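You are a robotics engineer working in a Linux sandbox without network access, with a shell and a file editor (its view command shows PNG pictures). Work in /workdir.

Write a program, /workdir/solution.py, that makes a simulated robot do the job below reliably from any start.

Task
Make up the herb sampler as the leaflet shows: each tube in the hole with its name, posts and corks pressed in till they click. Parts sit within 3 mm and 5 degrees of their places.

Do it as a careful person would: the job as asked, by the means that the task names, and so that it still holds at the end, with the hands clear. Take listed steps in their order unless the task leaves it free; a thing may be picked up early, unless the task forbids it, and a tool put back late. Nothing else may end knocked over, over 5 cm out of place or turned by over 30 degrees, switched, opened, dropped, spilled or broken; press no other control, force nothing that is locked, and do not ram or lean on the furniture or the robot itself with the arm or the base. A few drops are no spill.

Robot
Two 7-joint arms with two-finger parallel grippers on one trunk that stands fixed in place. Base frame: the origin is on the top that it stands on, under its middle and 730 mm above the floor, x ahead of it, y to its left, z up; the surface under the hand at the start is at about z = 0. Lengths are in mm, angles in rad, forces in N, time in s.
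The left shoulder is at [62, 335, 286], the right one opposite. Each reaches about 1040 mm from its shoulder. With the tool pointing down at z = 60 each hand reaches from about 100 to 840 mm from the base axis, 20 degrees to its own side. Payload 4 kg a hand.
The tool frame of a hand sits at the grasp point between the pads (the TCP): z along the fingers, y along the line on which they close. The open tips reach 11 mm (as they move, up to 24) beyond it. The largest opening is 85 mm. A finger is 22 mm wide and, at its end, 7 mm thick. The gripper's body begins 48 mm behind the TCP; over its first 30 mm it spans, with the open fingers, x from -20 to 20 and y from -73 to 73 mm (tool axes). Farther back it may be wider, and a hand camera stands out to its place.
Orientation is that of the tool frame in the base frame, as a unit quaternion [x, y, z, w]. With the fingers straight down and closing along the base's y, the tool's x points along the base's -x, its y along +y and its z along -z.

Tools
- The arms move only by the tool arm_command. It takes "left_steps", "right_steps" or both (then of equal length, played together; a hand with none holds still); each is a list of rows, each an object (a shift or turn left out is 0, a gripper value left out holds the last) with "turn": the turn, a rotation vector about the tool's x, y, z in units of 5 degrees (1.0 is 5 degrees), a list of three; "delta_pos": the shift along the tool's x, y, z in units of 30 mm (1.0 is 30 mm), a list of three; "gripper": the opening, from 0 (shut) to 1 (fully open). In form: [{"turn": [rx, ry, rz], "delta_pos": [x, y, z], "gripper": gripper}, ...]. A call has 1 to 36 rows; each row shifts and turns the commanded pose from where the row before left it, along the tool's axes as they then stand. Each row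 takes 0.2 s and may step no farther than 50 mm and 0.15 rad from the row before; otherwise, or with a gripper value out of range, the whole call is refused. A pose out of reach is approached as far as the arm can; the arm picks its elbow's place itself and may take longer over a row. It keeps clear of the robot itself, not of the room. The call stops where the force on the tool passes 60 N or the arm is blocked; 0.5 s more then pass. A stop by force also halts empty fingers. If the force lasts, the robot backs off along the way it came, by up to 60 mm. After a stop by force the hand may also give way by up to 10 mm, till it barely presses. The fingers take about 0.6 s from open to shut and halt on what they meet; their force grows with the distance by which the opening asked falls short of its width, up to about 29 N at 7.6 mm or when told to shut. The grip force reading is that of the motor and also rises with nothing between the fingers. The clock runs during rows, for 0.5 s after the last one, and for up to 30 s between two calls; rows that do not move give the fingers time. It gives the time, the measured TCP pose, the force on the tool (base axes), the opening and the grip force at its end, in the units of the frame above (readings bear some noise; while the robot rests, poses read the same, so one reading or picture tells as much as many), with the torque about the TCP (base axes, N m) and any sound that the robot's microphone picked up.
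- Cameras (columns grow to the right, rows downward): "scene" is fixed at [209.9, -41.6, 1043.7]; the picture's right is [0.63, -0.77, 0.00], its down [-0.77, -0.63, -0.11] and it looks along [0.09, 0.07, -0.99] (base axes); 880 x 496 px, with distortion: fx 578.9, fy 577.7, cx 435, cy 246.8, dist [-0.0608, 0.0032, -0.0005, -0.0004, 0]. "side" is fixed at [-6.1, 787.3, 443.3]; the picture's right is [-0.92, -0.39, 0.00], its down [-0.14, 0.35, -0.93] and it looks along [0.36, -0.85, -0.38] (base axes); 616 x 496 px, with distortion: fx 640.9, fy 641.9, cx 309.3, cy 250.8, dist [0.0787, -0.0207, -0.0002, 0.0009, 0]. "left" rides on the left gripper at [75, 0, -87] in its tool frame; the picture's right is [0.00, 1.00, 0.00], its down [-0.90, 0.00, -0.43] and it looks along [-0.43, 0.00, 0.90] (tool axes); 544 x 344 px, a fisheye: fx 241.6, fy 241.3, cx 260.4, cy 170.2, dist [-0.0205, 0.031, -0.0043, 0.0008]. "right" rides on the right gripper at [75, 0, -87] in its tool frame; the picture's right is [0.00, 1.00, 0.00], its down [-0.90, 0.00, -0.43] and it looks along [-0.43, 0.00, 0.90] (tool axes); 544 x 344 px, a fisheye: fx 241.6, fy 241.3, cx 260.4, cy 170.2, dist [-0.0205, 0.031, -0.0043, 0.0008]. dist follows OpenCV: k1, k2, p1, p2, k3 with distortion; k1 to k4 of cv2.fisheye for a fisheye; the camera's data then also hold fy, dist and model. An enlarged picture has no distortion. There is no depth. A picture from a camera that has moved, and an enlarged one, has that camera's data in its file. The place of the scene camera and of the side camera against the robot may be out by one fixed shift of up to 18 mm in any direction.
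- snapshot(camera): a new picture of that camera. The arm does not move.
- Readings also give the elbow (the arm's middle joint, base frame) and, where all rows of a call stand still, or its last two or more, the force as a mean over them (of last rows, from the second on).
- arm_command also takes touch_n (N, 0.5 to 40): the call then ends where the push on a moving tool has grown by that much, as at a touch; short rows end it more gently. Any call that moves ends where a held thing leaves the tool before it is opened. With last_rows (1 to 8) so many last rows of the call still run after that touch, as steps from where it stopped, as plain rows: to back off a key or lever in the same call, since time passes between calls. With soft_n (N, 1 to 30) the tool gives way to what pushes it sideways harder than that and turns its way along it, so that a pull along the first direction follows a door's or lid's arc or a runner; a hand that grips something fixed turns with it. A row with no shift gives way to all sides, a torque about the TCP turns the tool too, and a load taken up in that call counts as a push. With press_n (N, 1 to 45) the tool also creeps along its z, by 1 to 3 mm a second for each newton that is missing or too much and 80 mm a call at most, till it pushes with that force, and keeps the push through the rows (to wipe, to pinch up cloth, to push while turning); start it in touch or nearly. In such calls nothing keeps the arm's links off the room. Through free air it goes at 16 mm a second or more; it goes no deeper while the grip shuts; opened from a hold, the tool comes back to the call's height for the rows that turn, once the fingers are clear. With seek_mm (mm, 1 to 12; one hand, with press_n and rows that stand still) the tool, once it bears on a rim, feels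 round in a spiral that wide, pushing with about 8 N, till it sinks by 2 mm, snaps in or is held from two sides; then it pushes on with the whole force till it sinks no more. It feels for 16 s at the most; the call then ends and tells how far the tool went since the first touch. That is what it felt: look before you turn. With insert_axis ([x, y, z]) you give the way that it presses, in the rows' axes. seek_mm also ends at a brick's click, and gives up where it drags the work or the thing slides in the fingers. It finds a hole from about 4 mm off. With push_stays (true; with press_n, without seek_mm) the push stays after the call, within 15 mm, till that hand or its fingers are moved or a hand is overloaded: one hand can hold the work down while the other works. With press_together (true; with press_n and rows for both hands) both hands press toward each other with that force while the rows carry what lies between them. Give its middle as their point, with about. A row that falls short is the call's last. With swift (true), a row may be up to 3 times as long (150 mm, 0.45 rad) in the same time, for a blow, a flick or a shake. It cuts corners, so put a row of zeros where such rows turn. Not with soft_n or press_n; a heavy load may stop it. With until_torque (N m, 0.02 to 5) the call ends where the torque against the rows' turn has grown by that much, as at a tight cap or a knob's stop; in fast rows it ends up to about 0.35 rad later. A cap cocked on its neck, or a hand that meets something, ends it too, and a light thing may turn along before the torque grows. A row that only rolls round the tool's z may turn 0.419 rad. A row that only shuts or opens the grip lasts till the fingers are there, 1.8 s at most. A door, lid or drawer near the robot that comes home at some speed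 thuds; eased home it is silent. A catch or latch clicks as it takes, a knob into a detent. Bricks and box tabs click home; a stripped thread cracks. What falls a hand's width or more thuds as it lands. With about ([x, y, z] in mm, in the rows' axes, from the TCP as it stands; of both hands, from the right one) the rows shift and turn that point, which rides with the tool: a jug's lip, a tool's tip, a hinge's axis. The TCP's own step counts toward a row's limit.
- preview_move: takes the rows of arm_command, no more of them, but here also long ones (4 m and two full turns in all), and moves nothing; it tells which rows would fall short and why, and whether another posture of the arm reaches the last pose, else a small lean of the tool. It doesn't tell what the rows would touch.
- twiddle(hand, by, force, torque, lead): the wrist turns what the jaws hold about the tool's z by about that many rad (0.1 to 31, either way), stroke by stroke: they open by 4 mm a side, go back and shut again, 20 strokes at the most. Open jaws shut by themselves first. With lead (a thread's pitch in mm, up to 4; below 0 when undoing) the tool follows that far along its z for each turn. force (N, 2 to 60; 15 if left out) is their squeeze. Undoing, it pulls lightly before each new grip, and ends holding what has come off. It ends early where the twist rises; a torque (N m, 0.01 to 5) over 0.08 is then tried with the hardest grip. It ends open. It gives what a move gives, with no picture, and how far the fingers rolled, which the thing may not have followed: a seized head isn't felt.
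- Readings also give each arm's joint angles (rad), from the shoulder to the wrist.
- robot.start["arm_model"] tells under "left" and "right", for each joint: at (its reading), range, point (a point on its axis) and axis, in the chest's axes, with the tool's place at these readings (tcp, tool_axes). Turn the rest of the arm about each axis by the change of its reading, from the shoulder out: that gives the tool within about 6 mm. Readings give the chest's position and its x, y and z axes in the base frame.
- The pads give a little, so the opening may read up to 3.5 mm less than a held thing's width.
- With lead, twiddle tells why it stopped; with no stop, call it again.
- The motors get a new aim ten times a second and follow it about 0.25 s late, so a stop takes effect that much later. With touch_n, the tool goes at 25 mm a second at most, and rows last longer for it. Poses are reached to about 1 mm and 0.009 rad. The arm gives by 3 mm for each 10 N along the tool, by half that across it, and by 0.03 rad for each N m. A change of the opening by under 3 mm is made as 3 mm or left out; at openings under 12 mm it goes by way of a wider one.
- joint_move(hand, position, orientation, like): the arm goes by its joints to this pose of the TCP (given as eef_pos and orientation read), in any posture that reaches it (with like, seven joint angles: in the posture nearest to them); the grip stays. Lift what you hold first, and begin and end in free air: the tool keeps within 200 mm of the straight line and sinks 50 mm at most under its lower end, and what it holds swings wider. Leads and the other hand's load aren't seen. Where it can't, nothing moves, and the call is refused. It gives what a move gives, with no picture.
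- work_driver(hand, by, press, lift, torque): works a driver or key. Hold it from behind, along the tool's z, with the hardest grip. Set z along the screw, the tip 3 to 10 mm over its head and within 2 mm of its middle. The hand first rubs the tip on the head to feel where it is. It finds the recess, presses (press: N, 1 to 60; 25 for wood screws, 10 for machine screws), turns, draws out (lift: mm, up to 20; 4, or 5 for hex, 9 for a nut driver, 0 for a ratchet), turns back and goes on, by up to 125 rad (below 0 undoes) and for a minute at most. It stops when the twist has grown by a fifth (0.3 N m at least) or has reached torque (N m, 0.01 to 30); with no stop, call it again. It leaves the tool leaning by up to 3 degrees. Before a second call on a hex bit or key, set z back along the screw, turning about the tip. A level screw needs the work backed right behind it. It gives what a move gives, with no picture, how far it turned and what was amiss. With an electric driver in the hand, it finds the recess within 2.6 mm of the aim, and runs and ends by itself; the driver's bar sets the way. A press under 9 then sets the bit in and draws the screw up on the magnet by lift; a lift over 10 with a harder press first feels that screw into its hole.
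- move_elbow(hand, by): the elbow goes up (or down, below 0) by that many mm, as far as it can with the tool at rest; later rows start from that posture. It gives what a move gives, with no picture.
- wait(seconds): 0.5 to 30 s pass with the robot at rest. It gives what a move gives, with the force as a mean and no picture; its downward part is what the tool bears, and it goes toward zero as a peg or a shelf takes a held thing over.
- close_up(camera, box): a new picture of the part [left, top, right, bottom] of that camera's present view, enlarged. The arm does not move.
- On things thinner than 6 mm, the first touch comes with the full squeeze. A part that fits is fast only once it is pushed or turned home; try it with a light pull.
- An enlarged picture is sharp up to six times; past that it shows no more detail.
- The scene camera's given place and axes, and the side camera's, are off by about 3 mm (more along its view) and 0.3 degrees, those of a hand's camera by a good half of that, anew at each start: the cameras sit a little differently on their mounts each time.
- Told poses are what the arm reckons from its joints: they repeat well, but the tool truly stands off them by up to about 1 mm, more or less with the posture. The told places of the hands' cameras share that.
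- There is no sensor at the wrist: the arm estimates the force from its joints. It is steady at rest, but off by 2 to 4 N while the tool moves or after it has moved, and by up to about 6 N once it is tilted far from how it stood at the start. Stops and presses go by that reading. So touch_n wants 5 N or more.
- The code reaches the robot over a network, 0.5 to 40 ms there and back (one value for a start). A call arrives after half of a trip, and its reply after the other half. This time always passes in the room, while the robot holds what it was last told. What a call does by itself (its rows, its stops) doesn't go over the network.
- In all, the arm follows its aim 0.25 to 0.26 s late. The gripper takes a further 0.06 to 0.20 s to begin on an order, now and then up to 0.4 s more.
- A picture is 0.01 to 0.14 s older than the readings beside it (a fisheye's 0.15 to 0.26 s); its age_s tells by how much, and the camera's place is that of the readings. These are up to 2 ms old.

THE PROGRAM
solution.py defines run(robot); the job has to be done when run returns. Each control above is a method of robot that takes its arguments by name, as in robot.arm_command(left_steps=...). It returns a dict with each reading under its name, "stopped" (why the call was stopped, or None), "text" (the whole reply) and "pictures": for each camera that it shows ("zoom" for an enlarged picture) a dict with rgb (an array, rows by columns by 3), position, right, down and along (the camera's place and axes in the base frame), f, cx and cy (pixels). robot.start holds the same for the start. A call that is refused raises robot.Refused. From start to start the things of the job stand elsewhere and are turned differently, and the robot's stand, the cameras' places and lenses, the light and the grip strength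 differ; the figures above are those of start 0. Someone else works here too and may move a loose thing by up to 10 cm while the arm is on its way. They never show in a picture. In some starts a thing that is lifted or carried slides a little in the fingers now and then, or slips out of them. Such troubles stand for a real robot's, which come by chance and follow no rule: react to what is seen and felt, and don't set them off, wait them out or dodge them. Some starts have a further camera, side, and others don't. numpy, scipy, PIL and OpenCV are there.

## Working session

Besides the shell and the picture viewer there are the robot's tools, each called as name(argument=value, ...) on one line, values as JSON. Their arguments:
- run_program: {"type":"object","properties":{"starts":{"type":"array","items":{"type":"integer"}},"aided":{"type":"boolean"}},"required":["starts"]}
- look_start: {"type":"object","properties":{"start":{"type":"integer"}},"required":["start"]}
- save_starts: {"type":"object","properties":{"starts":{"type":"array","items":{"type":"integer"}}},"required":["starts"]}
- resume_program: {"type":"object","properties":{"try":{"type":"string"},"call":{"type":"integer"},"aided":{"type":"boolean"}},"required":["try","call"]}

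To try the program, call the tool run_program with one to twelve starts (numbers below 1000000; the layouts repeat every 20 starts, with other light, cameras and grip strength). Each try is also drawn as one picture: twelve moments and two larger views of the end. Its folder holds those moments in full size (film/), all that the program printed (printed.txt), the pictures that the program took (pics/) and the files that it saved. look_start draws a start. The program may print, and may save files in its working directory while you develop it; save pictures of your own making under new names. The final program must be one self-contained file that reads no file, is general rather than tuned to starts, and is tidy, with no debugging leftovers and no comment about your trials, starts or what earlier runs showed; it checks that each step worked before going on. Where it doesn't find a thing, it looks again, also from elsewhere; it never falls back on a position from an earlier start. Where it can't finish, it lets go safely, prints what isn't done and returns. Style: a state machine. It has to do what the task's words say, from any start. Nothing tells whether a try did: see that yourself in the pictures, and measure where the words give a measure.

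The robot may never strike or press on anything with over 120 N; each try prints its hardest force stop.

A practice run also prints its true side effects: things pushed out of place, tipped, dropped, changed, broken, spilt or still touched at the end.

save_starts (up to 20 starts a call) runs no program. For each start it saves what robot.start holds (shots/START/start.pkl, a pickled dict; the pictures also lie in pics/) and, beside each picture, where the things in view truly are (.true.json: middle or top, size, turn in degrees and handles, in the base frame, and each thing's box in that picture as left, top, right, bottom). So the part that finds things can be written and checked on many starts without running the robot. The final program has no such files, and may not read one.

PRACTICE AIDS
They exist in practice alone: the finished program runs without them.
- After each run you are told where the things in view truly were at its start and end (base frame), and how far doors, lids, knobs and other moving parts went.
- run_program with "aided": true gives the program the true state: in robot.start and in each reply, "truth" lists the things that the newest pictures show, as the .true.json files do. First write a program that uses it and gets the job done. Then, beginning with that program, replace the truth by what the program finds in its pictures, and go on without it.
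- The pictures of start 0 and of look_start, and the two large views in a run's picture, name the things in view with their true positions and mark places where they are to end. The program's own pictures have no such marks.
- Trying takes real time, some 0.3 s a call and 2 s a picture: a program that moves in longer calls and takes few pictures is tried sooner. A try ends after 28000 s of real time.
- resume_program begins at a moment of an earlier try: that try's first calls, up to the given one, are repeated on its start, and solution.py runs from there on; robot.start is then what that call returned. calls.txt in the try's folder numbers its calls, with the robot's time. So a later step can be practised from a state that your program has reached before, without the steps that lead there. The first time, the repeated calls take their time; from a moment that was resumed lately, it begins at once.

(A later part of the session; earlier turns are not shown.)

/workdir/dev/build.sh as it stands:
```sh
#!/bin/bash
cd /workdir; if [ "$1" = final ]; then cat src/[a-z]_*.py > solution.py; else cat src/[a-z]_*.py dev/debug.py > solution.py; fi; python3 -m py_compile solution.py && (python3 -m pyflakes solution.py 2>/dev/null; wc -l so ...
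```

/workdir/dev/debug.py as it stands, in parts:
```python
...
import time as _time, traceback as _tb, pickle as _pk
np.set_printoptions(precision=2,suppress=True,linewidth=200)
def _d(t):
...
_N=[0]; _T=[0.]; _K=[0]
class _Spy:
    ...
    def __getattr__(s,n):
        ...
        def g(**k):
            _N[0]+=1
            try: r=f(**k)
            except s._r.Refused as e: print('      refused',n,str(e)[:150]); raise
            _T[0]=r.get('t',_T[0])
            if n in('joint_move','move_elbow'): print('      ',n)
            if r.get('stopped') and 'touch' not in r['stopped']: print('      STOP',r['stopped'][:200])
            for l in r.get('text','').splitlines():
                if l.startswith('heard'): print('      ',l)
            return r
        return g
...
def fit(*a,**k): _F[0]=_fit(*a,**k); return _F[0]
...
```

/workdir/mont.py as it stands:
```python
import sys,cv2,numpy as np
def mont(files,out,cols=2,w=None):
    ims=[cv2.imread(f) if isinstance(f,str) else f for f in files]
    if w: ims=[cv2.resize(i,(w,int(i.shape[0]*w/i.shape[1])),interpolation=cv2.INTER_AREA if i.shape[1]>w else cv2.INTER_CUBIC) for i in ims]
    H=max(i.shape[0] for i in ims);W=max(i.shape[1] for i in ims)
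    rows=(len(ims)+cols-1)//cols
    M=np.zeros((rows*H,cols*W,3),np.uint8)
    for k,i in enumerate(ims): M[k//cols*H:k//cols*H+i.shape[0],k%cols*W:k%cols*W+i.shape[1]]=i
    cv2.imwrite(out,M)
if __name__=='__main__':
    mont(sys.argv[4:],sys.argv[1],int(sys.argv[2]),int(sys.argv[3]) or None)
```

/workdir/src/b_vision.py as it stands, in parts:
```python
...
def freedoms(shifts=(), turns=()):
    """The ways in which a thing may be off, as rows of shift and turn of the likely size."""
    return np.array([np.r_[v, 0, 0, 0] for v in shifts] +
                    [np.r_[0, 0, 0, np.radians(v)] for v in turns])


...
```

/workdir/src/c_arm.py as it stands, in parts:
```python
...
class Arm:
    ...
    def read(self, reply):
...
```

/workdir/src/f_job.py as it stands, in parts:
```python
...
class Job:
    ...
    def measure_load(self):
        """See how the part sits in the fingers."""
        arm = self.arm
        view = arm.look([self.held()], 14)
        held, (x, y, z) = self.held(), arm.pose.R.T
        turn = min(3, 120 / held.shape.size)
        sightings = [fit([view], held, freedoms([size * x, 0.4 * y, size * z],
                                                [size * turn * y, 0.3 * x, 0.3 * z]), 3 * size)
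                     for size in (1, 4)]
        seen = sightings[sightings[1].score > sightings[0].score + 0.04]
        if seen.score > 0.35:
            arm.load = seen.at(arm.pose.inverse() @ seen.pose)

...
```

run_program(starts=[41])

```text
start 41: the program ran to its end; ended at 83 s after 77 calls; force stops 0; side effects: sampler post1 is still touched; picture: runs/018_start41/film.png
truly, at the start (base frame, mm): rack rail middle [390.0, -10.0, 16.0], turned -90.0 degrees; mint tube middle [330.0, 190.0, 68.0], turned -120.0 degrees; camomile tube middle [260.0, 310.0, 68.0], turned -105.0 degrees; hibiscus tube middle [330.0, 250.0, 68.0], turned -90.0 degrees; lavender tube middle [260.0, 250.0, 68.0], turned -75.0 degrees; marigold tube middle [260.0, 190.0, 68.0], turned -60.0 degrees; rack post middle [438.0, -151.0, 19.0], turned 106.0 degrees; rack post middle [315.0, -296.0, 19.0], turned 116.0 degrees; cork stopper middle [370.0, -237.0, 23.0], turned 92.0 degrees; cork stopper middle [362.0, -328.0, 23.0], turned -114.0 degrees; cork stopper middle [433.0, -286.0, 23.0], turned 21.0 degrees; cork stopper middle [320.0, -210.0, 23.0], turned -90.0 degrees; cork stopper middle [461.0, -345.0, 13.0], turned 89.0 degrees; sampler board middle [330.0, -10.0, 19.0], turned -90.0 degrees; rack base middle [270.0, -10.0, 21.0], turned -90.0 degrees; herb sampler leaflet middle [615.0, 34.0, 133.0], turned -92.0 degrees
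truly, at the end (base frame, mm): rack rail middle [390.0, -10.0, 16.0], turned -90.0 degrees; mint tube middle [330.0, 190.0, 68.0], turned -120.0 degrees; camomile tube middle [260.0, 310.0, 68.0], turned -105.0 degrees; hibiscus tube middle [330.0, 250.0, 68.0], turned -90.0 degrees; lavender tube middle [260.0, 250.0, 68.0], turned -75.0 degrees; marigold tube middle [260.0, 190.0, 68.0], turned -60.0 degrees; rack post middle [438.0, -151.0, 19.0], turned 106.0 degrees; rack post middle [270.0, 107.0, 132.0], turned -40.0 degrees; cork stopper middle [370.0, -237.0, 23.0], turned 92.0 degrees; cork stopper middle [362.0, -328.0, 23.0], turned -114.0 degrees; cork stopper middle [433.0, -286.0, 23.0], turned 21.0 degrees; cork stopper middle [320.0, -210.0, 23.0], turned -90.0 degrees; cork stopper middle [461.0, -345.0, 13.0], turned 89.0 degrees; rack base middle [270.0, -10.0, 21.0], turned -90.0 degrees; sampler board middle [330.0, -10.0, 19.0], turned -90.0 degrees; herb sampler leaflet middle [615.0, 34.0, 133.0], turned -92.0 degrees
0 t0 c1 SET_UP
       move_elbow
    rail [387.9 -14.2  16. ] tilt 0.0 az -90 sc 0.92 
    tube [259.8 306.7  67.5] tilt 0.0 az 0 sc 0.63 [ 70.   0.  52. 142.  20.]
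    tube [328.8 186.3  67.5] tilt 0.0 az 0 sc 0.63 [  9.  61. 114. 157.  81.]
    tube [329.2 246.3  67.5] tilt 0.0 az 0 sc 0.61 [123.  53.   1.  89.  33.]
    tube [259.3 246.7  67.5] tilt 0.0 az 0 sc 0.56 [158. 131.  79.  11. 111.]
    tube [262.7 190.6  67.5] tilt 0.0 az 0 sc 0.53 [ 86.  15.  37. 126.   5.]
    post [ 311.5 -300.4   19. ] tilt 90.0 az -155 sc 0.78 
    cork [ 357.9 -332.2   23. ] tilt 0.0 az 0 sc 0.77 
    cork [ 366.3 -241.1   23. ] tilt 0.0 az 0 sc 0.75 
    cork [ 316.6 -213.8   23. ] tilt 0.0 az 0 sc 0.74 
    cork [ 429.2 -290.5   23. ] tilt 0.0 az 0 sc 0.71 
    post [ 434.6 -155.8   19. ] tilt 90.0 az -164 sc 0.65 
    cork [ 457.1 -349.5   13. ] tilt 0.0 az 0 sc 0.59 
22 t8 c13 CALIBRATE
       move_elbow
    fix [ 4.48  3.65 -6.31] [array([ 0.71,  1.38, -1.62]), array([ 2.34,  0.28, -0.13])] base [271.1 -10.3  21. ] tilt 0.0 az -90 sc 0.94 board [332.  -10.2   5. ] tilt 0.0 az 90 sc 0.72
60 t60 c14 CHOOSE
    plan 3.0 right [ 330.4 -290.    37.9] (25,38) open 32 post [ 316.  -296.8   19. ] tilt 90.0 az -155 sc 0.78 herb None
60 t60 c15 APPROACH
    seen post [ 314.9 -297.1   18.4] tilt 90.0 az -154 sc 0.71 moved [-1.1 -0.3 -0.6] 
    plan 2.9 right [ 329.3 -290.2   37.3] (26,38) open 32 post [ 314.9 -297.1   18.4] tilt 90.0 az -154 sc 0.78 herb None
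65 t67 c16 GRASP
       move_elbow
    feel 10N from [17.59  8.79 25.41] to [-0.81  0.39  0.11] 
72 t76 c16 CARRY
    placing 2.0 seat 0 [287.5  98.3  71.5] (-210,-52)
Traceback (most recent call last):
  File "solution.py", line 1710, in run
    try: Job(_Spy(robot)).run()
         ~~~~~~~~~~~~~~~~~~~~^^
  File "solution.py", line 1278, in run
    state = state()
  File "solution.py", line 1684, in g
    r=f(self,*a,**k)
  File "solution.py", line 1575, in carry
    self.measure_load()
    ~~~~~~~~~~~~~~~~~^^
  File "solution.py", line 1684, in g
    r=f(self,*a,**k)
  File "solution.py", line 1376, in measure_load
    seen = sightings[sightings[1].score > sightings[0].score + 0.04]
           ~~~~~~~~~^^^^^^^^^^^^^^^^^^^^^^^^^^^^^^^^^^^^^^^^^^^^^^^^
TypeError: list indices must be integers or slices, not numpy.bool

END calls 77 t 83.1
```

```bash
cd /workdir && python3 - <<'E'
s=open('src/f_job.py').read()
s=s.replace('''        sightings = [fit([view], held, freedoms([size * x, 0.4 * y, size * z],
                                                [size * turn * y, 0.3 * x, 0.3 * z]), 3 * size)
                     for size in (1, 4)]
        seen = sightings[sightings[1].score > sightings[0].score + 0.04]
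''','''        stayed, slid = (fit([view], held, freedoms([size * x, 0.4 * y, size * z],
                                                   [size * turn * y, 0.3 * x, 0.3 * z]), 3 * size)
                        for size in (1, 4))
        seen = slid if slid.score > stayed.score + 0.04 else stayed
''')
open('src/f_job.py','w').write(s)
s=open('dev/debug.py').read()
s=s.replace("np.set_printoptions(","import builtins as _b\ndef print(*a):\n    with open('log.txt','a') as f: _b.print(*a,file=f)\n    if a and isinstance(a[0],str) and not a[0].startswith(' ') and not a[0][0].isdigit(): _b.print(_N[0],*a)\nnp.set_printoptions(",1)
open('dev/debug.py','w').write(s)
E
dev/build.sh
```

```text
1716 solution.py
```

run_program(starts=[41])

```text
start 41: the program ran to its end; ended at 205 s after 189 calls; force stops 0; side effects: none; picture: runs/019_start41/film.png
truly, at the start (base frame, mm): rack rail middle [390.0, -10.0, 16.0], turned -90.0 degrees; mint tube middle [330.0, 190.0, 68.0], turned -120.0 degrees; camomile tube middle [260.0, 310.0, 68.0], turned -105.0 degrees; hibiscus tube middle [330.0, 250.0, 68.0], turned -90.0 degrees; lavender tube middle [260.0, 250.0, 68.0], turned -75.0 degrees; marigold tube middle [260.0, 190.0, 68.0], turned -60.0 degrees; rack post middle [438.0, -151.0, 19.0], turned 106.0 degrees; rack post middle [315.0, -296.0, 19.0], turned 116.0 degrees; cork stopper middle [370.0, -237.0, 23.0], turned 92.0 degrees; cork stopper middle [362.0, -328.0, 23.0], turned -114.0 degrees; cork stopper middle [433.0, -286.0, 23.0], turned 21.0 degrees; cork stopper middle [320.0, -210.0, 23.0], turned -90.0 degrees; cork stopper middle [461.0, -345.0, 13.0], turned 89.0 degrees; sampler board middle [330.0, -10.0, 19.0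], turned -90.0 degrees; rack base middle [270.0, -10.0, 21.0], turned -90.0 degrees; herb sampler leaflet middle [615.0, 34.0, 133.0], turned -92.0 degrees
truly, at the end (base frame, mm): rack rail middle [390.0, -10.0, 16.0], turned -90.0 degrees; mint tube middle [330.0, 190.0, 68.0], turned -120.0 degrees; camomile tube middle [260.0, 310.0, 68.0], turned -105.0 degrees; hibiscus tube middle [330.0, 250.0, 68.0], turned -90.0 degrees; lavender tube middle [260.0, 250.0, 68.0], turned -75.0 degrees; marigold tube middle [260.0, 190.0, 68.0], turned -60.0 degrees; rack post middle [270.0, -128.0, 56.0], turned 27.0 degrees; rack post middle [270.0, 108.0, 56.0], turned -42.0 degrees; cork stopper middle [370.0, -237.0, 23.0], turned 92.0 degrees; cork stopper middle [362.0, -328.0, 23.0], turned -114.0 degrees; cork stopper middle [433.0, -286.0, 23.0], turned 21.0 degrees; cork stopper middle [320.0, -210.0, 23.0], turned -90.0 degrees; cork stopper middle [461.0, -345.0, 13.0], turned 89.0 degrees
94 press: the post did not click
189 Not done: 1 of 2 posts not in place.
189 Not done: 1 of 1 rails not in place.
189 Not done: 5 of 5 tubes not in place.
189 Not done: 5 of 5 corks not in place.
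189 END calls 189 t 204.8
```

```bash
cd /workdir && sed -n '19,200p' runs/019_start41/log.txt | cut -c1-170 | grep -v '^    \(tube\|rail\|cork\) '; ls runs/019_start41; cat > dev/vv.sh <<'E'
#!/bin/bash
# montage of the overlay pictures of a run: vv.sh RUN GLOB [cols] [width]
cd /workdir/runs/$1; python3 /workdir/mont.py /workdir/pics/a.png ${3:-4} ${4:-420} $(ls v*.jpg | grep -E "$2" | head -${P:-16})
E
chmod +x dev/vv.sh; dev/vv.sh 019_start41 'seen|load|rack' 3 500
```

```text
61 t58 c14 CHOOSE
    plan 3.0 right [ 330.4 -289.9   37.9] (25,38) open 32 post [ 316.  -296.8   19. ] tilt 90.0 az -155 sc 0.78 herb None
61 t58 c15 APPROACH
    seen post [ 314.7 -297.2   18.3] tilt 90.0 az -154 sc 0.66 moved [-1.3 -0.5 -0.7] 
    plan 3.0 right [ 329.1 -290.3   37.1] (26,38) open 32 post [ 314.7 -297.2   18.3] tilt 90.0 az -154 sc 0.78 herb None
66 t67 c15 GRASP
       move_elbow
    feel 10N from [18.16  8.62 24.96] to [-0.54 -1.08  0.36] 
73 t75 c15 CARRY
    placing 2.0 seat 0 [287.9  98.1  70.9] (-210,-52)
    load w17.8 [ 0.22 -0.24 -1.26] [ 0.1 -0.2 -0.1] sc 0.64 
78 t83 c15 INSERT
    rack [-0.39 -0.06  0.  ] 0.04 deg sc 0.80
    feel 20N from [ 0.03 -0.1  21.85] to [-0.37  0.2   7.55] 
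87 t92 c15 PRESS
    feel 26N from [-0.16 -0.06 18.01] to [ 0.24  1.04 11.71] 
press: the post did not click
94 t102 c15 RECOVER
95 t103 c15 SURVEY
    post [ 439.1 -152.1   19. ] tilt 90.0 az -164 sc 0.66 
114 t108 c28 CALIBRATE
    fix [ 4.51  3.68 -6.31] [array([ 0.57,  1.33, -1.43]), array([ 2.38,  0.43, -0.11])] base [272.2  -9.5  21. ] tilt 0.0 az -90 sc 0.94 board [332.1 -10.2   5. ] tilt 0
114 t108 c28 CHOOSE
114 t108 c28 SEARCH
    post [ 439.1 -152.1   19. ] tilt 90.0 az -164 sc 0.66 
    post [ 439.1 -152.1   19. ] tilt 90.0 az -164 sc 0.66 
    post [ 439.1 -152.1   19. ] tilt 90.0 az -164 sc 0.66 
    post [ 439.1 -152.1   19. ] tilt 90.0 az -164 sc 0.66 
    post [ 439.1 -152.1   19. ] tilt 90.0 az -164 sc 0.66 
    post [ 439.1 -152.1   19. ] tilt 90.0 az -164 sc 0.66 
    post [ 439.1 -152.1   19. ] tilt 90.0 az -164 sc 0.66 
    post [ 439.1 -152.1   19. ] tilt 90.0 az -164 sc 0.66 
    post [ 439.1 -152.1   19. ] tilt 90.0 az -164 sc 0.66 
152 t158 c34 CHOOSE
    plan 3.9 left [ 433.3 -153.7   37.9] (-164,38) open 32 post [ 439.1 -152.1   19. ] tilt 90.0 az -164 sc 0.66 herb None
152 t158 c34 APPROACH
    seen post [ 437.3 -151.5   18.6] tilt 90.0 az -164 sc 0.77 moved [-1.8  0.6 -0.4] 
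    plan 3.9 left [ 431.5 -153.1   37.4] (-164,38) open 32 post [ 437.3 -151.5   18.6] tilt 90.0 az -164 sc 0.66 herb None
158 t166 c35 GRASP
    feel 10N from [-19.    -5.67  24.69] to [ 1.1   0.23 -0.51] 
164 t172 c35 CARRY
    placing 2.8 seat 1 [ 289.3 -122.8   60.8] (-165,-52)
    load w17.8 [ 1.28 -0.04 -0.74] [-0.1 -0.1  0.1] sc 0.64 
169 t179 c35 INSERT
    rack [-1.47  0.26  0.  ] 0.23 deg sc 0.82
    feel 20N from [ 0.32 -0.09 21.49] to [ 0.22 -0.49  8.59] 
178 t188 c35 PRESS
       heard: snap
    feel 26N from [-0.27  0.74 17.51] to [ 0.03 -1.46 10.51] 
185 t198 c35 CHOOSE
185 t198 c35 FINISH
Not done: 1 of 2 posts not in place.
Not done: 1 of 1 rails not in place.
Not done: 5 of 5 tubes not in place.
Not done: 5 of 5 corks not in place.
END calls 189 t 204.8
calls.txt
film
film.png
log.txt
pics
printed.txt
solution.py
v001_stock.jpg
v002_seen.jpg
v003_load.jpg
v004_rack.jpg
v005_stock.jpg
v006_stock.jpg
v007_stock.jpg
v008_stock.jpg
v009_stock.jpg
v010_stock.jpg
v011_stock.jpg
v012_stock.jpg
v013_stock.jpg
v014_stock.jpg
v015_seen.jpg
v016_load.jpg
v017_rack.jpg
```

View /workdir/pics/a.png

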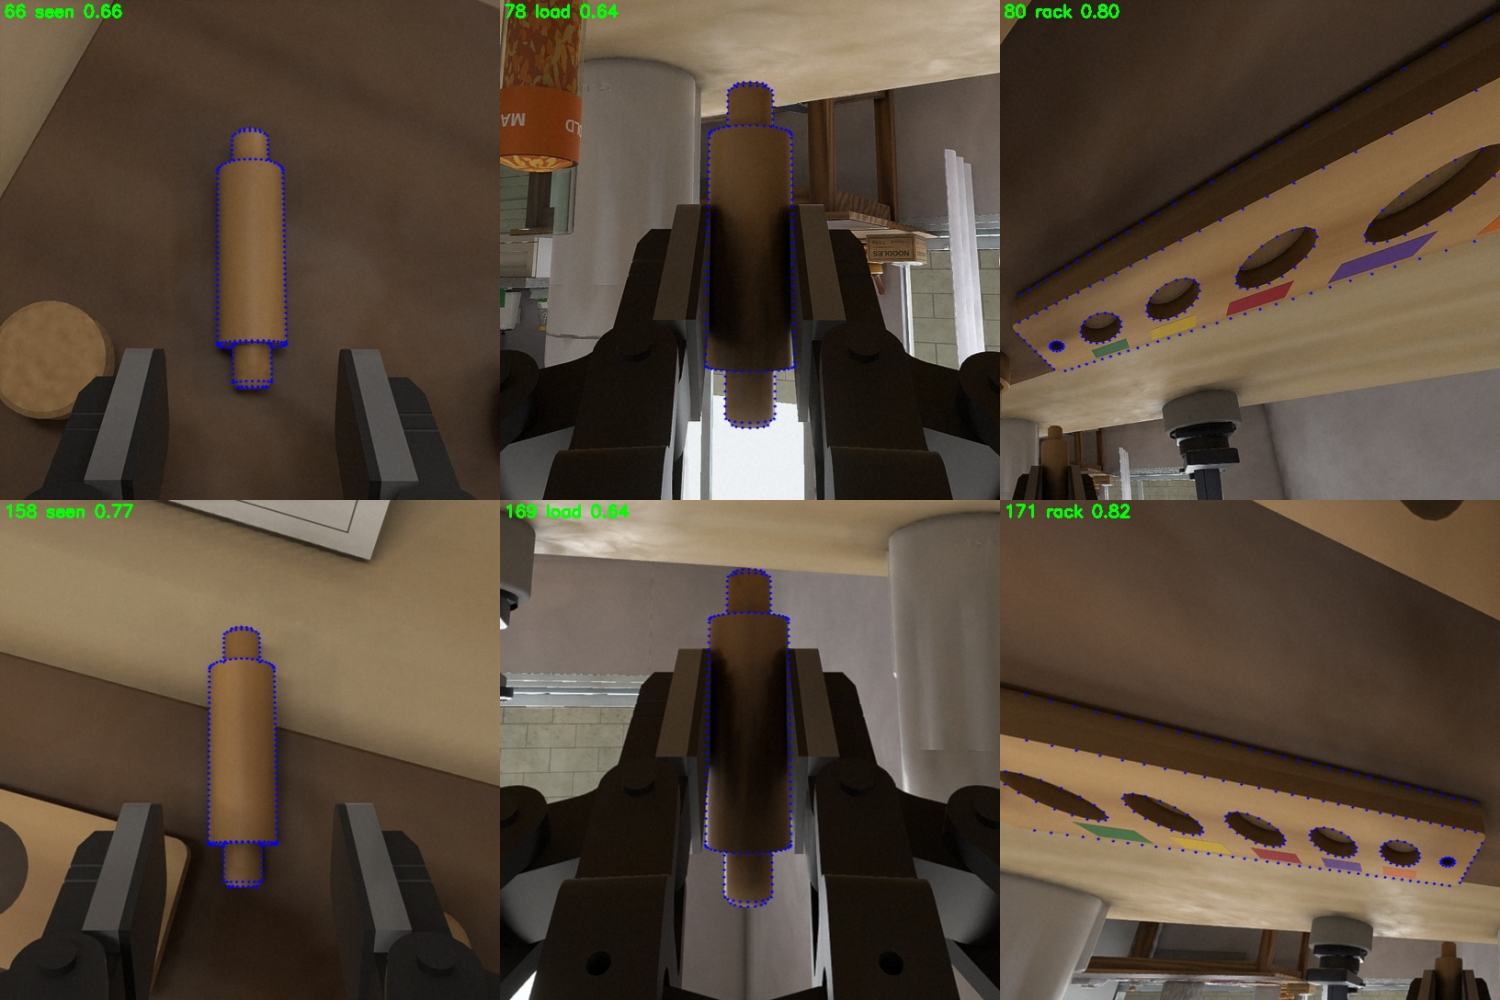

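```bash
cd /workdir && sed -n '80,95p' runs/019_start41/calls.txt | cut -c1-300; grep -h -i -m3 'touch' runs/01[0-3]*/printed.txt | cut -c1-400 | head -8; cat dev/lib.py | head -60
```

```text
80 83.8 s close_up
81 84.7 s arm_command
82 85.4 s arm_command
83 86.1 s arm_command
84 89.6 s arm_command
85 90.9 s arm_command
86 91.8 s arm_command
87 92.5 s arm_command
88 92.6 s preview_move
89 93.3 s arm_command
90 96.4 s arm_command
91 97.1 s arm_command
92 100.8 s arm_command
93 101.5 s arm_command
94 102.2 s arm_command
95 103.1 s arm_command
seek t 210.4 [269.9, -88.6, 132.5] F [0.1, 2.0, 4.1] w 25.0 29.1 ['the left tool went since the first touch: [-2.4, 3.5, -11.8]', 'stopped in row 8 (left hand): it sank and bears again, or is']
seek t 240.4 [268.3, -10.5, 132.3] F [-1.0, 1.2, 1.9] w 25.0 28.4 ['the left tool went since the first touch: [-5.3, -3.9, -12.1', 'stopped in row 8 (left hand): it sank and bears again, or is']
seek t 90.3 [333.6, 191.0, 159.9] F [0.6, 0.2, 9.1] w 28.2 28.9 ['the right tool went since the first touch: [-0.3, 0.1, -0.5]']
import numpy as np, cv2, time, pickle, re
from scipy.spatial.transform import Rotation as Rot
np.set_printoptions(precision=2,suppress=True,linewidth=200)
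def unit(v): v=np.asarray(v,float); return v/np.linalg.norm(v)
def project(p,P):
    d=np.asarray(P,float)-p['position']
    c=d@np.array([p['right'],p['down'],p['along']]).T
    if p.get('model')=='fisheye':
        r=np.hypot(c[...,0],c[...,1])+1e-9; th=np.arctan2(r,c[...,2]); k=p['dist']; t2=th*th
        s=th*(1+t2*(k[0]+t2*(k[1]+t2*(k[2]+t2*k[3]))))/r
        x,y=c[...,0]*s,c[...,1]*s
    else:
        x,y=c[...,0]/c[...,2],c[...,1]/c[...,2]
        if p.get('dist') is not None:
            k1,k2,p1,p2,k3=p['dist']; r2=x*x+y*y; g=1+r2*(k1+r2*(k2+r2*k3))
            x,y=x*g+2*p1*x*y+p2*(r2+2*x*x),y*g+p1*(r2+2*y*y)+2*p2*x*y
    return np.stack([x*p['f']+p['cx'],y*p.get('fy',p['f'])+p['cy']],-1)
def tool_R(yaw=0,tilt=0):
    # yaw: direction (deg) in which the camera looks; tilt>0: fingers swing toward the camera's side (camera above)
    return Rot.from_euler('z',yaw,degrees=True).as_matrix()@np.diag([-1.,1,-1])@Rot.from_euler('y',tilt,degrees=True).as_matrix()
class Bot:
    def __init__(s,robot):
        s.robot=robot; s.r=robot.start; s.cam=dict(robot.start.get('pictures',{})); s.n=0
    def pose(s,h): return np.array(s.r[h+'_eef_pos']),Rot.from_quat(s.r[h+'_orientation']).as_matrix()
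    def rows(s,h,way,step=45,ang=0.14):
        p,R=s.pose(h); out=[]
        for p1,R1 in way:
            p1=np.array(p1,float); w=Rot.from_matrix(R.T@R1).as_rotvec(); d=p1-p
            n=max(1,int(np.ceil(max(np.linalg.norm(d)/step,np.linalg.norm(w)/ang))))
            for i in range(n):
                out.append({'delta_pos':list(R.T@d/n/30),'turn':list(w/n/np.radians(5))})
                R=R@Rot.from_rotvec(w/n).as_matrix()
            p=p1
        return out
    def cmd(s,h,rows,**k):
        s.r=s.robot.arm_command(**{h+'_steps':rows},**k); return s.r
    def show(s,h,tag=''):
        r=s.r; ex=[l for l in r['text'].split('\n') if not re.match(r'(t:|left_|right_|chest|left joints|right joints)',l)]
        print(tag,'t',r['t'],r[h+'_eef_pos'],'F',r[h+'_ft_force'],'w',r[h+'_gripper_width'],r[h+'_grip_force'],[e[:60] for e in ex])
    def go(s,h,p,R=None,step=45,grip=None,tag='',**k):
        if R is None: R=s.pose(h)[1]
        rows=s.rows(h,[(p,R)],step)
        if grip is not None: rows[0]['gripper']=grip/85
        for i in range(0,len(rows),36): s.cmd(h,rows[i:i+36],**k)
        s.show(h,tag+' ->%s'%np.round(p,1))
    def grip(s,h,w):
        s.cmd(h,[{'gripper':w/85}]); s.show(h,'grip%s'%w)
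    def snap(s,c):
        r=s.robot.snapshot(camera=c); s.cam[c]=r['pictures'][c]; s.truth=r.get('truth'); return s.cam[c]
    def zoom(s,c,P,m):
        p=dict(s.cam[c])
        if c in('left','right'):
            t,R=s.pose(c); p['position']=t+R@[75,0,-87]; p['right']=R[:,1]; p['down']=R@[-.902,0,-.4318]; p['along']=R@[-.4318,0,.902]
        u=project(p,P); H,W=p['rgb'].shape[:2]
        b=[max(0,u[0]-m),max(0,u[1]-m),min(W,u[0]+m),min(H,u[1]+m)]
        r=s.robot.close_up(camera=c,box=[int(x) for x in b]); s.truth=r.get('truth'); return r['pictures']['zoom']
```

```bash
cd /workdir && python3 - <<'E'
s=open('dev/debug.py').read()
s=s.replace("""                if l.startswith('heard'): print('      ',l)
""","""                if n not in('preview_move','snapshot','close_up') and not l.startswith(('t:','left_','right_','chest','left joints','right joints')): print('      ',l[:200])
            if 'touch_n' in k: print('       F',r['left_ft_force' if 'left_steps' in k else 'right_ft_force'],r['stopped'])
""")
open('dev/debug.py','w').write(s)
E
dev/build.sh; grep -h 'stopped\|touch' runs/0[01]*/printed.txt | cut -c1-260 | sort | uniq | head -12
```

```text
1717 solution.py
 ->[ 270 -126  110] t 76.9 [270.0, -126.1, 115.3] F [1.4, -0.2, 0.3] w 0.0 23.6 ["stopped in row 4 (right hand): the force on the tool changed by as much as was asked; the commanded pose now lies on the row's line, as far along as the tool got"]
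 ->[261.5 250.  140. ] t 46.4 [262.3, 249.9, 161.2] F [0.7, 0.0, 1.0] w 28.2 29.1 ['stopped in row 8 (right hand): the force on the tool changed']
 ->[262.2 190.  140. ] t 107.8 [263.1, 189.8, 161.2] F [-0.4, -0.8, 1.0] w 28.2 28.7 ['stopped in row 8 (right hand): the force on the tool changed']
 ->[272  -8 100] t 149.9 [272.4, -8.4, 105.2] F [-0.5, 1.9, 2.3] w 41.9 28.7 ['stopped in row 9 (left hand): the force on the tool changed ']
 ->[272  76 120] t 173.6 [271.8, 76.4, 132.3] F [-1.0, 1.3, 1.7] w 25.0 28.9 ['stopped in row 19 (left hand): the force on the tool changed']
 ->[272 -92 120] t 190.3 [272.6, -91.5, 204.4] F [-1.9, 0.2, 2.4] w 25.0 29.1 ['stopped in row 5 (left hand): the force on the tool changed ']
 ->[272 -92 120] t 201.1 [272.1, -92.0, 144.3] F [-0.1, 1.9, 0.8] w 25.0 28.4 ['stopped in row 17 (left hand): the force on the tool changed']
 ->[272 -92 150] t 257.9 [272.2, -92.8, 170.0] F [0.6, -0.2, 0.1] w 27.2 28.7 ['stopped in row 8 (right hand): the force on the tool changed']
 ->[274.  -8. 150.] t 282.6 [274.8, -7.9, 171.2] F [0.4, -0.4, 2.1] w 28.2 28.6 ['stopped in row 9 (right hand): the force on the tool changed']
 ->[274.5  -8.  120. ] t 227.7 [274.0, -7.2, 144.6] F [-0.3, 1.8, 4.0] w 25.0 29.0 ['stopped in row 16 (left hand): the force on the tool changed']
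 ->[330 250 140] t 20.2 [330.6, 250.2, 149.9] F [0.1, -0.8, 1.5] w 28.2 29.1 ['stopped in row 14 (right hand): the force on the tool change']
 ->[333. 190. 140.] t 73.2 [333.8, 190.7, 160.6] F [0.5, 0.6, 0.9] w 28.2 28.5 ['stopped in row 8 (right hand): the force on the tool changed']
```

run_program(starts=[41])

```text
start 41: the program ran to its end; ended at 193 s after 179 calls; force stops 0; side effects: none; picture: runs/020_start41/film.png
truly, at the start (base frame, mm): rack rail middle [390.0, -10.0, 16.0], turned -90.0 degrees; mint tube middle [330.0, 190.0, 68.0], turned -120.0 degrees; camomile tube middle [260.0, 310.0, 68.0], turned -105.0 degrees; hibiscus tube middle [330.0, 250.0, 68.0], turned -90.0 degrees; lavender tube middle [260.0, 250.0, 68.0], turned -75.0 degrees; marigold tube middle [260.0, 190.0, 68.0], turned -60.0 degrees; rack post middle [438.0, -151.0, 19.0], turned 106.0 degrees; rack post middle [315.0, -296.0, 19.0], turned 116.0 degrees; cork stopper middle [370.0, -237.0, 23.0], turned 92.0 degrees; cork stopper middle [362.0, -328.0, 23.0], turned -114.0 degrees; cork stopper middle [433.0, -286.0, 23.0], turned 21.0 degrees; cork stopper middle [320.0, -210.0, 23.0], turned -90.0 degrees; cork stopper middle [461.0, -345.0, 13.0], turned 89.0 degrees; sampler board middle [330.0, -10.0, 19.0], turned -90.0 degrees; rack base middle [270.0, -10.0, 21.0], turned -90.0 degrees; herb sampler leaflet middle [615.0, 34.0, 133.0], turned -92.0 degrees
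truly, at the end (base frame, mm): rack rail middle [390.0, -10.0, 16.0], turned -90.0 degrees; mint tube middle [330.0, 190.0, 68.0], turned -120.0 degrees; camomile tube middle [260.0, 310.0, 68.0], turned -105.0 degrees; hibiscus tube middle [330.0, 250.0, 68.0], turned -90.0 degrees; lavender tube middle [260.0, 250.0, 68.0], turned -75.0 degrees; marigold tube middle [260.0, 190.0, 68.0], turned -60.0 degrees; rack post middle [271.0, -127.0, 56.0], turned 27.0 degrees; rack post middle [270.0, 108.0, 56.0], turned -41.0 degrees; cork stopper middle [370.0, -237.0, 23.0], turned 92.0 degrees; cork stopper middle [362.0, -328.0, 23.0], turned -114.0 degrees; cork stopper middle [433.0, -286.0, 23.0], turned 21.0 degrees; cork stopper middle [320.0, -210.0, 23.0], turned -90.0 degrees; cork stopper middle [461.0, -345.0, 13.0], turned 89.0 degrees
94 press: the post did not click
179 Not done: 1 of 2 posts not in place.
179 Not done: 1 of 1 rails not in place.
179 Not done: 5 of 5 tubes not in place.
179 Not done: 5 of 5 corks not in place.
179 END calls 179 t 193.1
```

```bash
cd /workdir && grep -A14 'INSERT' runs/020_start41/log.txt | cut -c1-250
```

```text
77 t82 c15 INSERT
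    rack [-0.74 -0.24  0.  ] 0.03 deg sc 0.79
       F [0.9, -4.0, 18.5] None
    feel 20N from [ 0.21 -0.76 22.2 ] to [-0.29  0.54  7.5 ] 
86 t92 c15 PRESS
       move_elbow
       F [-1.8, -3.8, 25.0] None
    feel 26N from [-0.59  0.15 19.11] to [ 0.61  1.65 11.71] 
press: the post did not click
94 t103 c15 RECOVER
95 t104 c15 SURVEY
    rail [392.4 -10.6  16. ] tilt 0.0 az -90 sc 0.92 
    tube [264.3 310.3  67.5] tilt 0.0 az 0 sc 0.63 [ 71.   0.  52. 141.  20.]
    tube [333.4 189.9  67.5] tilt 0.0 az 0 sc 0.62 [  9.  61. 113. 157.  81.]
    tube [333.7 249.9  67.5] tilt 0.0 az 0 sc 0.60 [123.  53.   1.  89.  33.]
--
167 t178 c33 INSERT
    rack [-1.38  0.23  0.  ] 0.21 deg sc 0.83
       heard: snap
       F [1.5, 1.9, 15.5] None
    feel 20N from [ 0.67  0.18 23.19] to [0.97 0.18 7.79] 
176 t188 c33 CHOOSE
176 t188 c33 FINISH
Not done: 1 of 2 posts not in place.
Not done: 1 of 1 rails not in place.
Not done: 5 of 5 tubes not in place.
Not done: 5 of 5 corks not in place.
END calls 179 t 193.1
```

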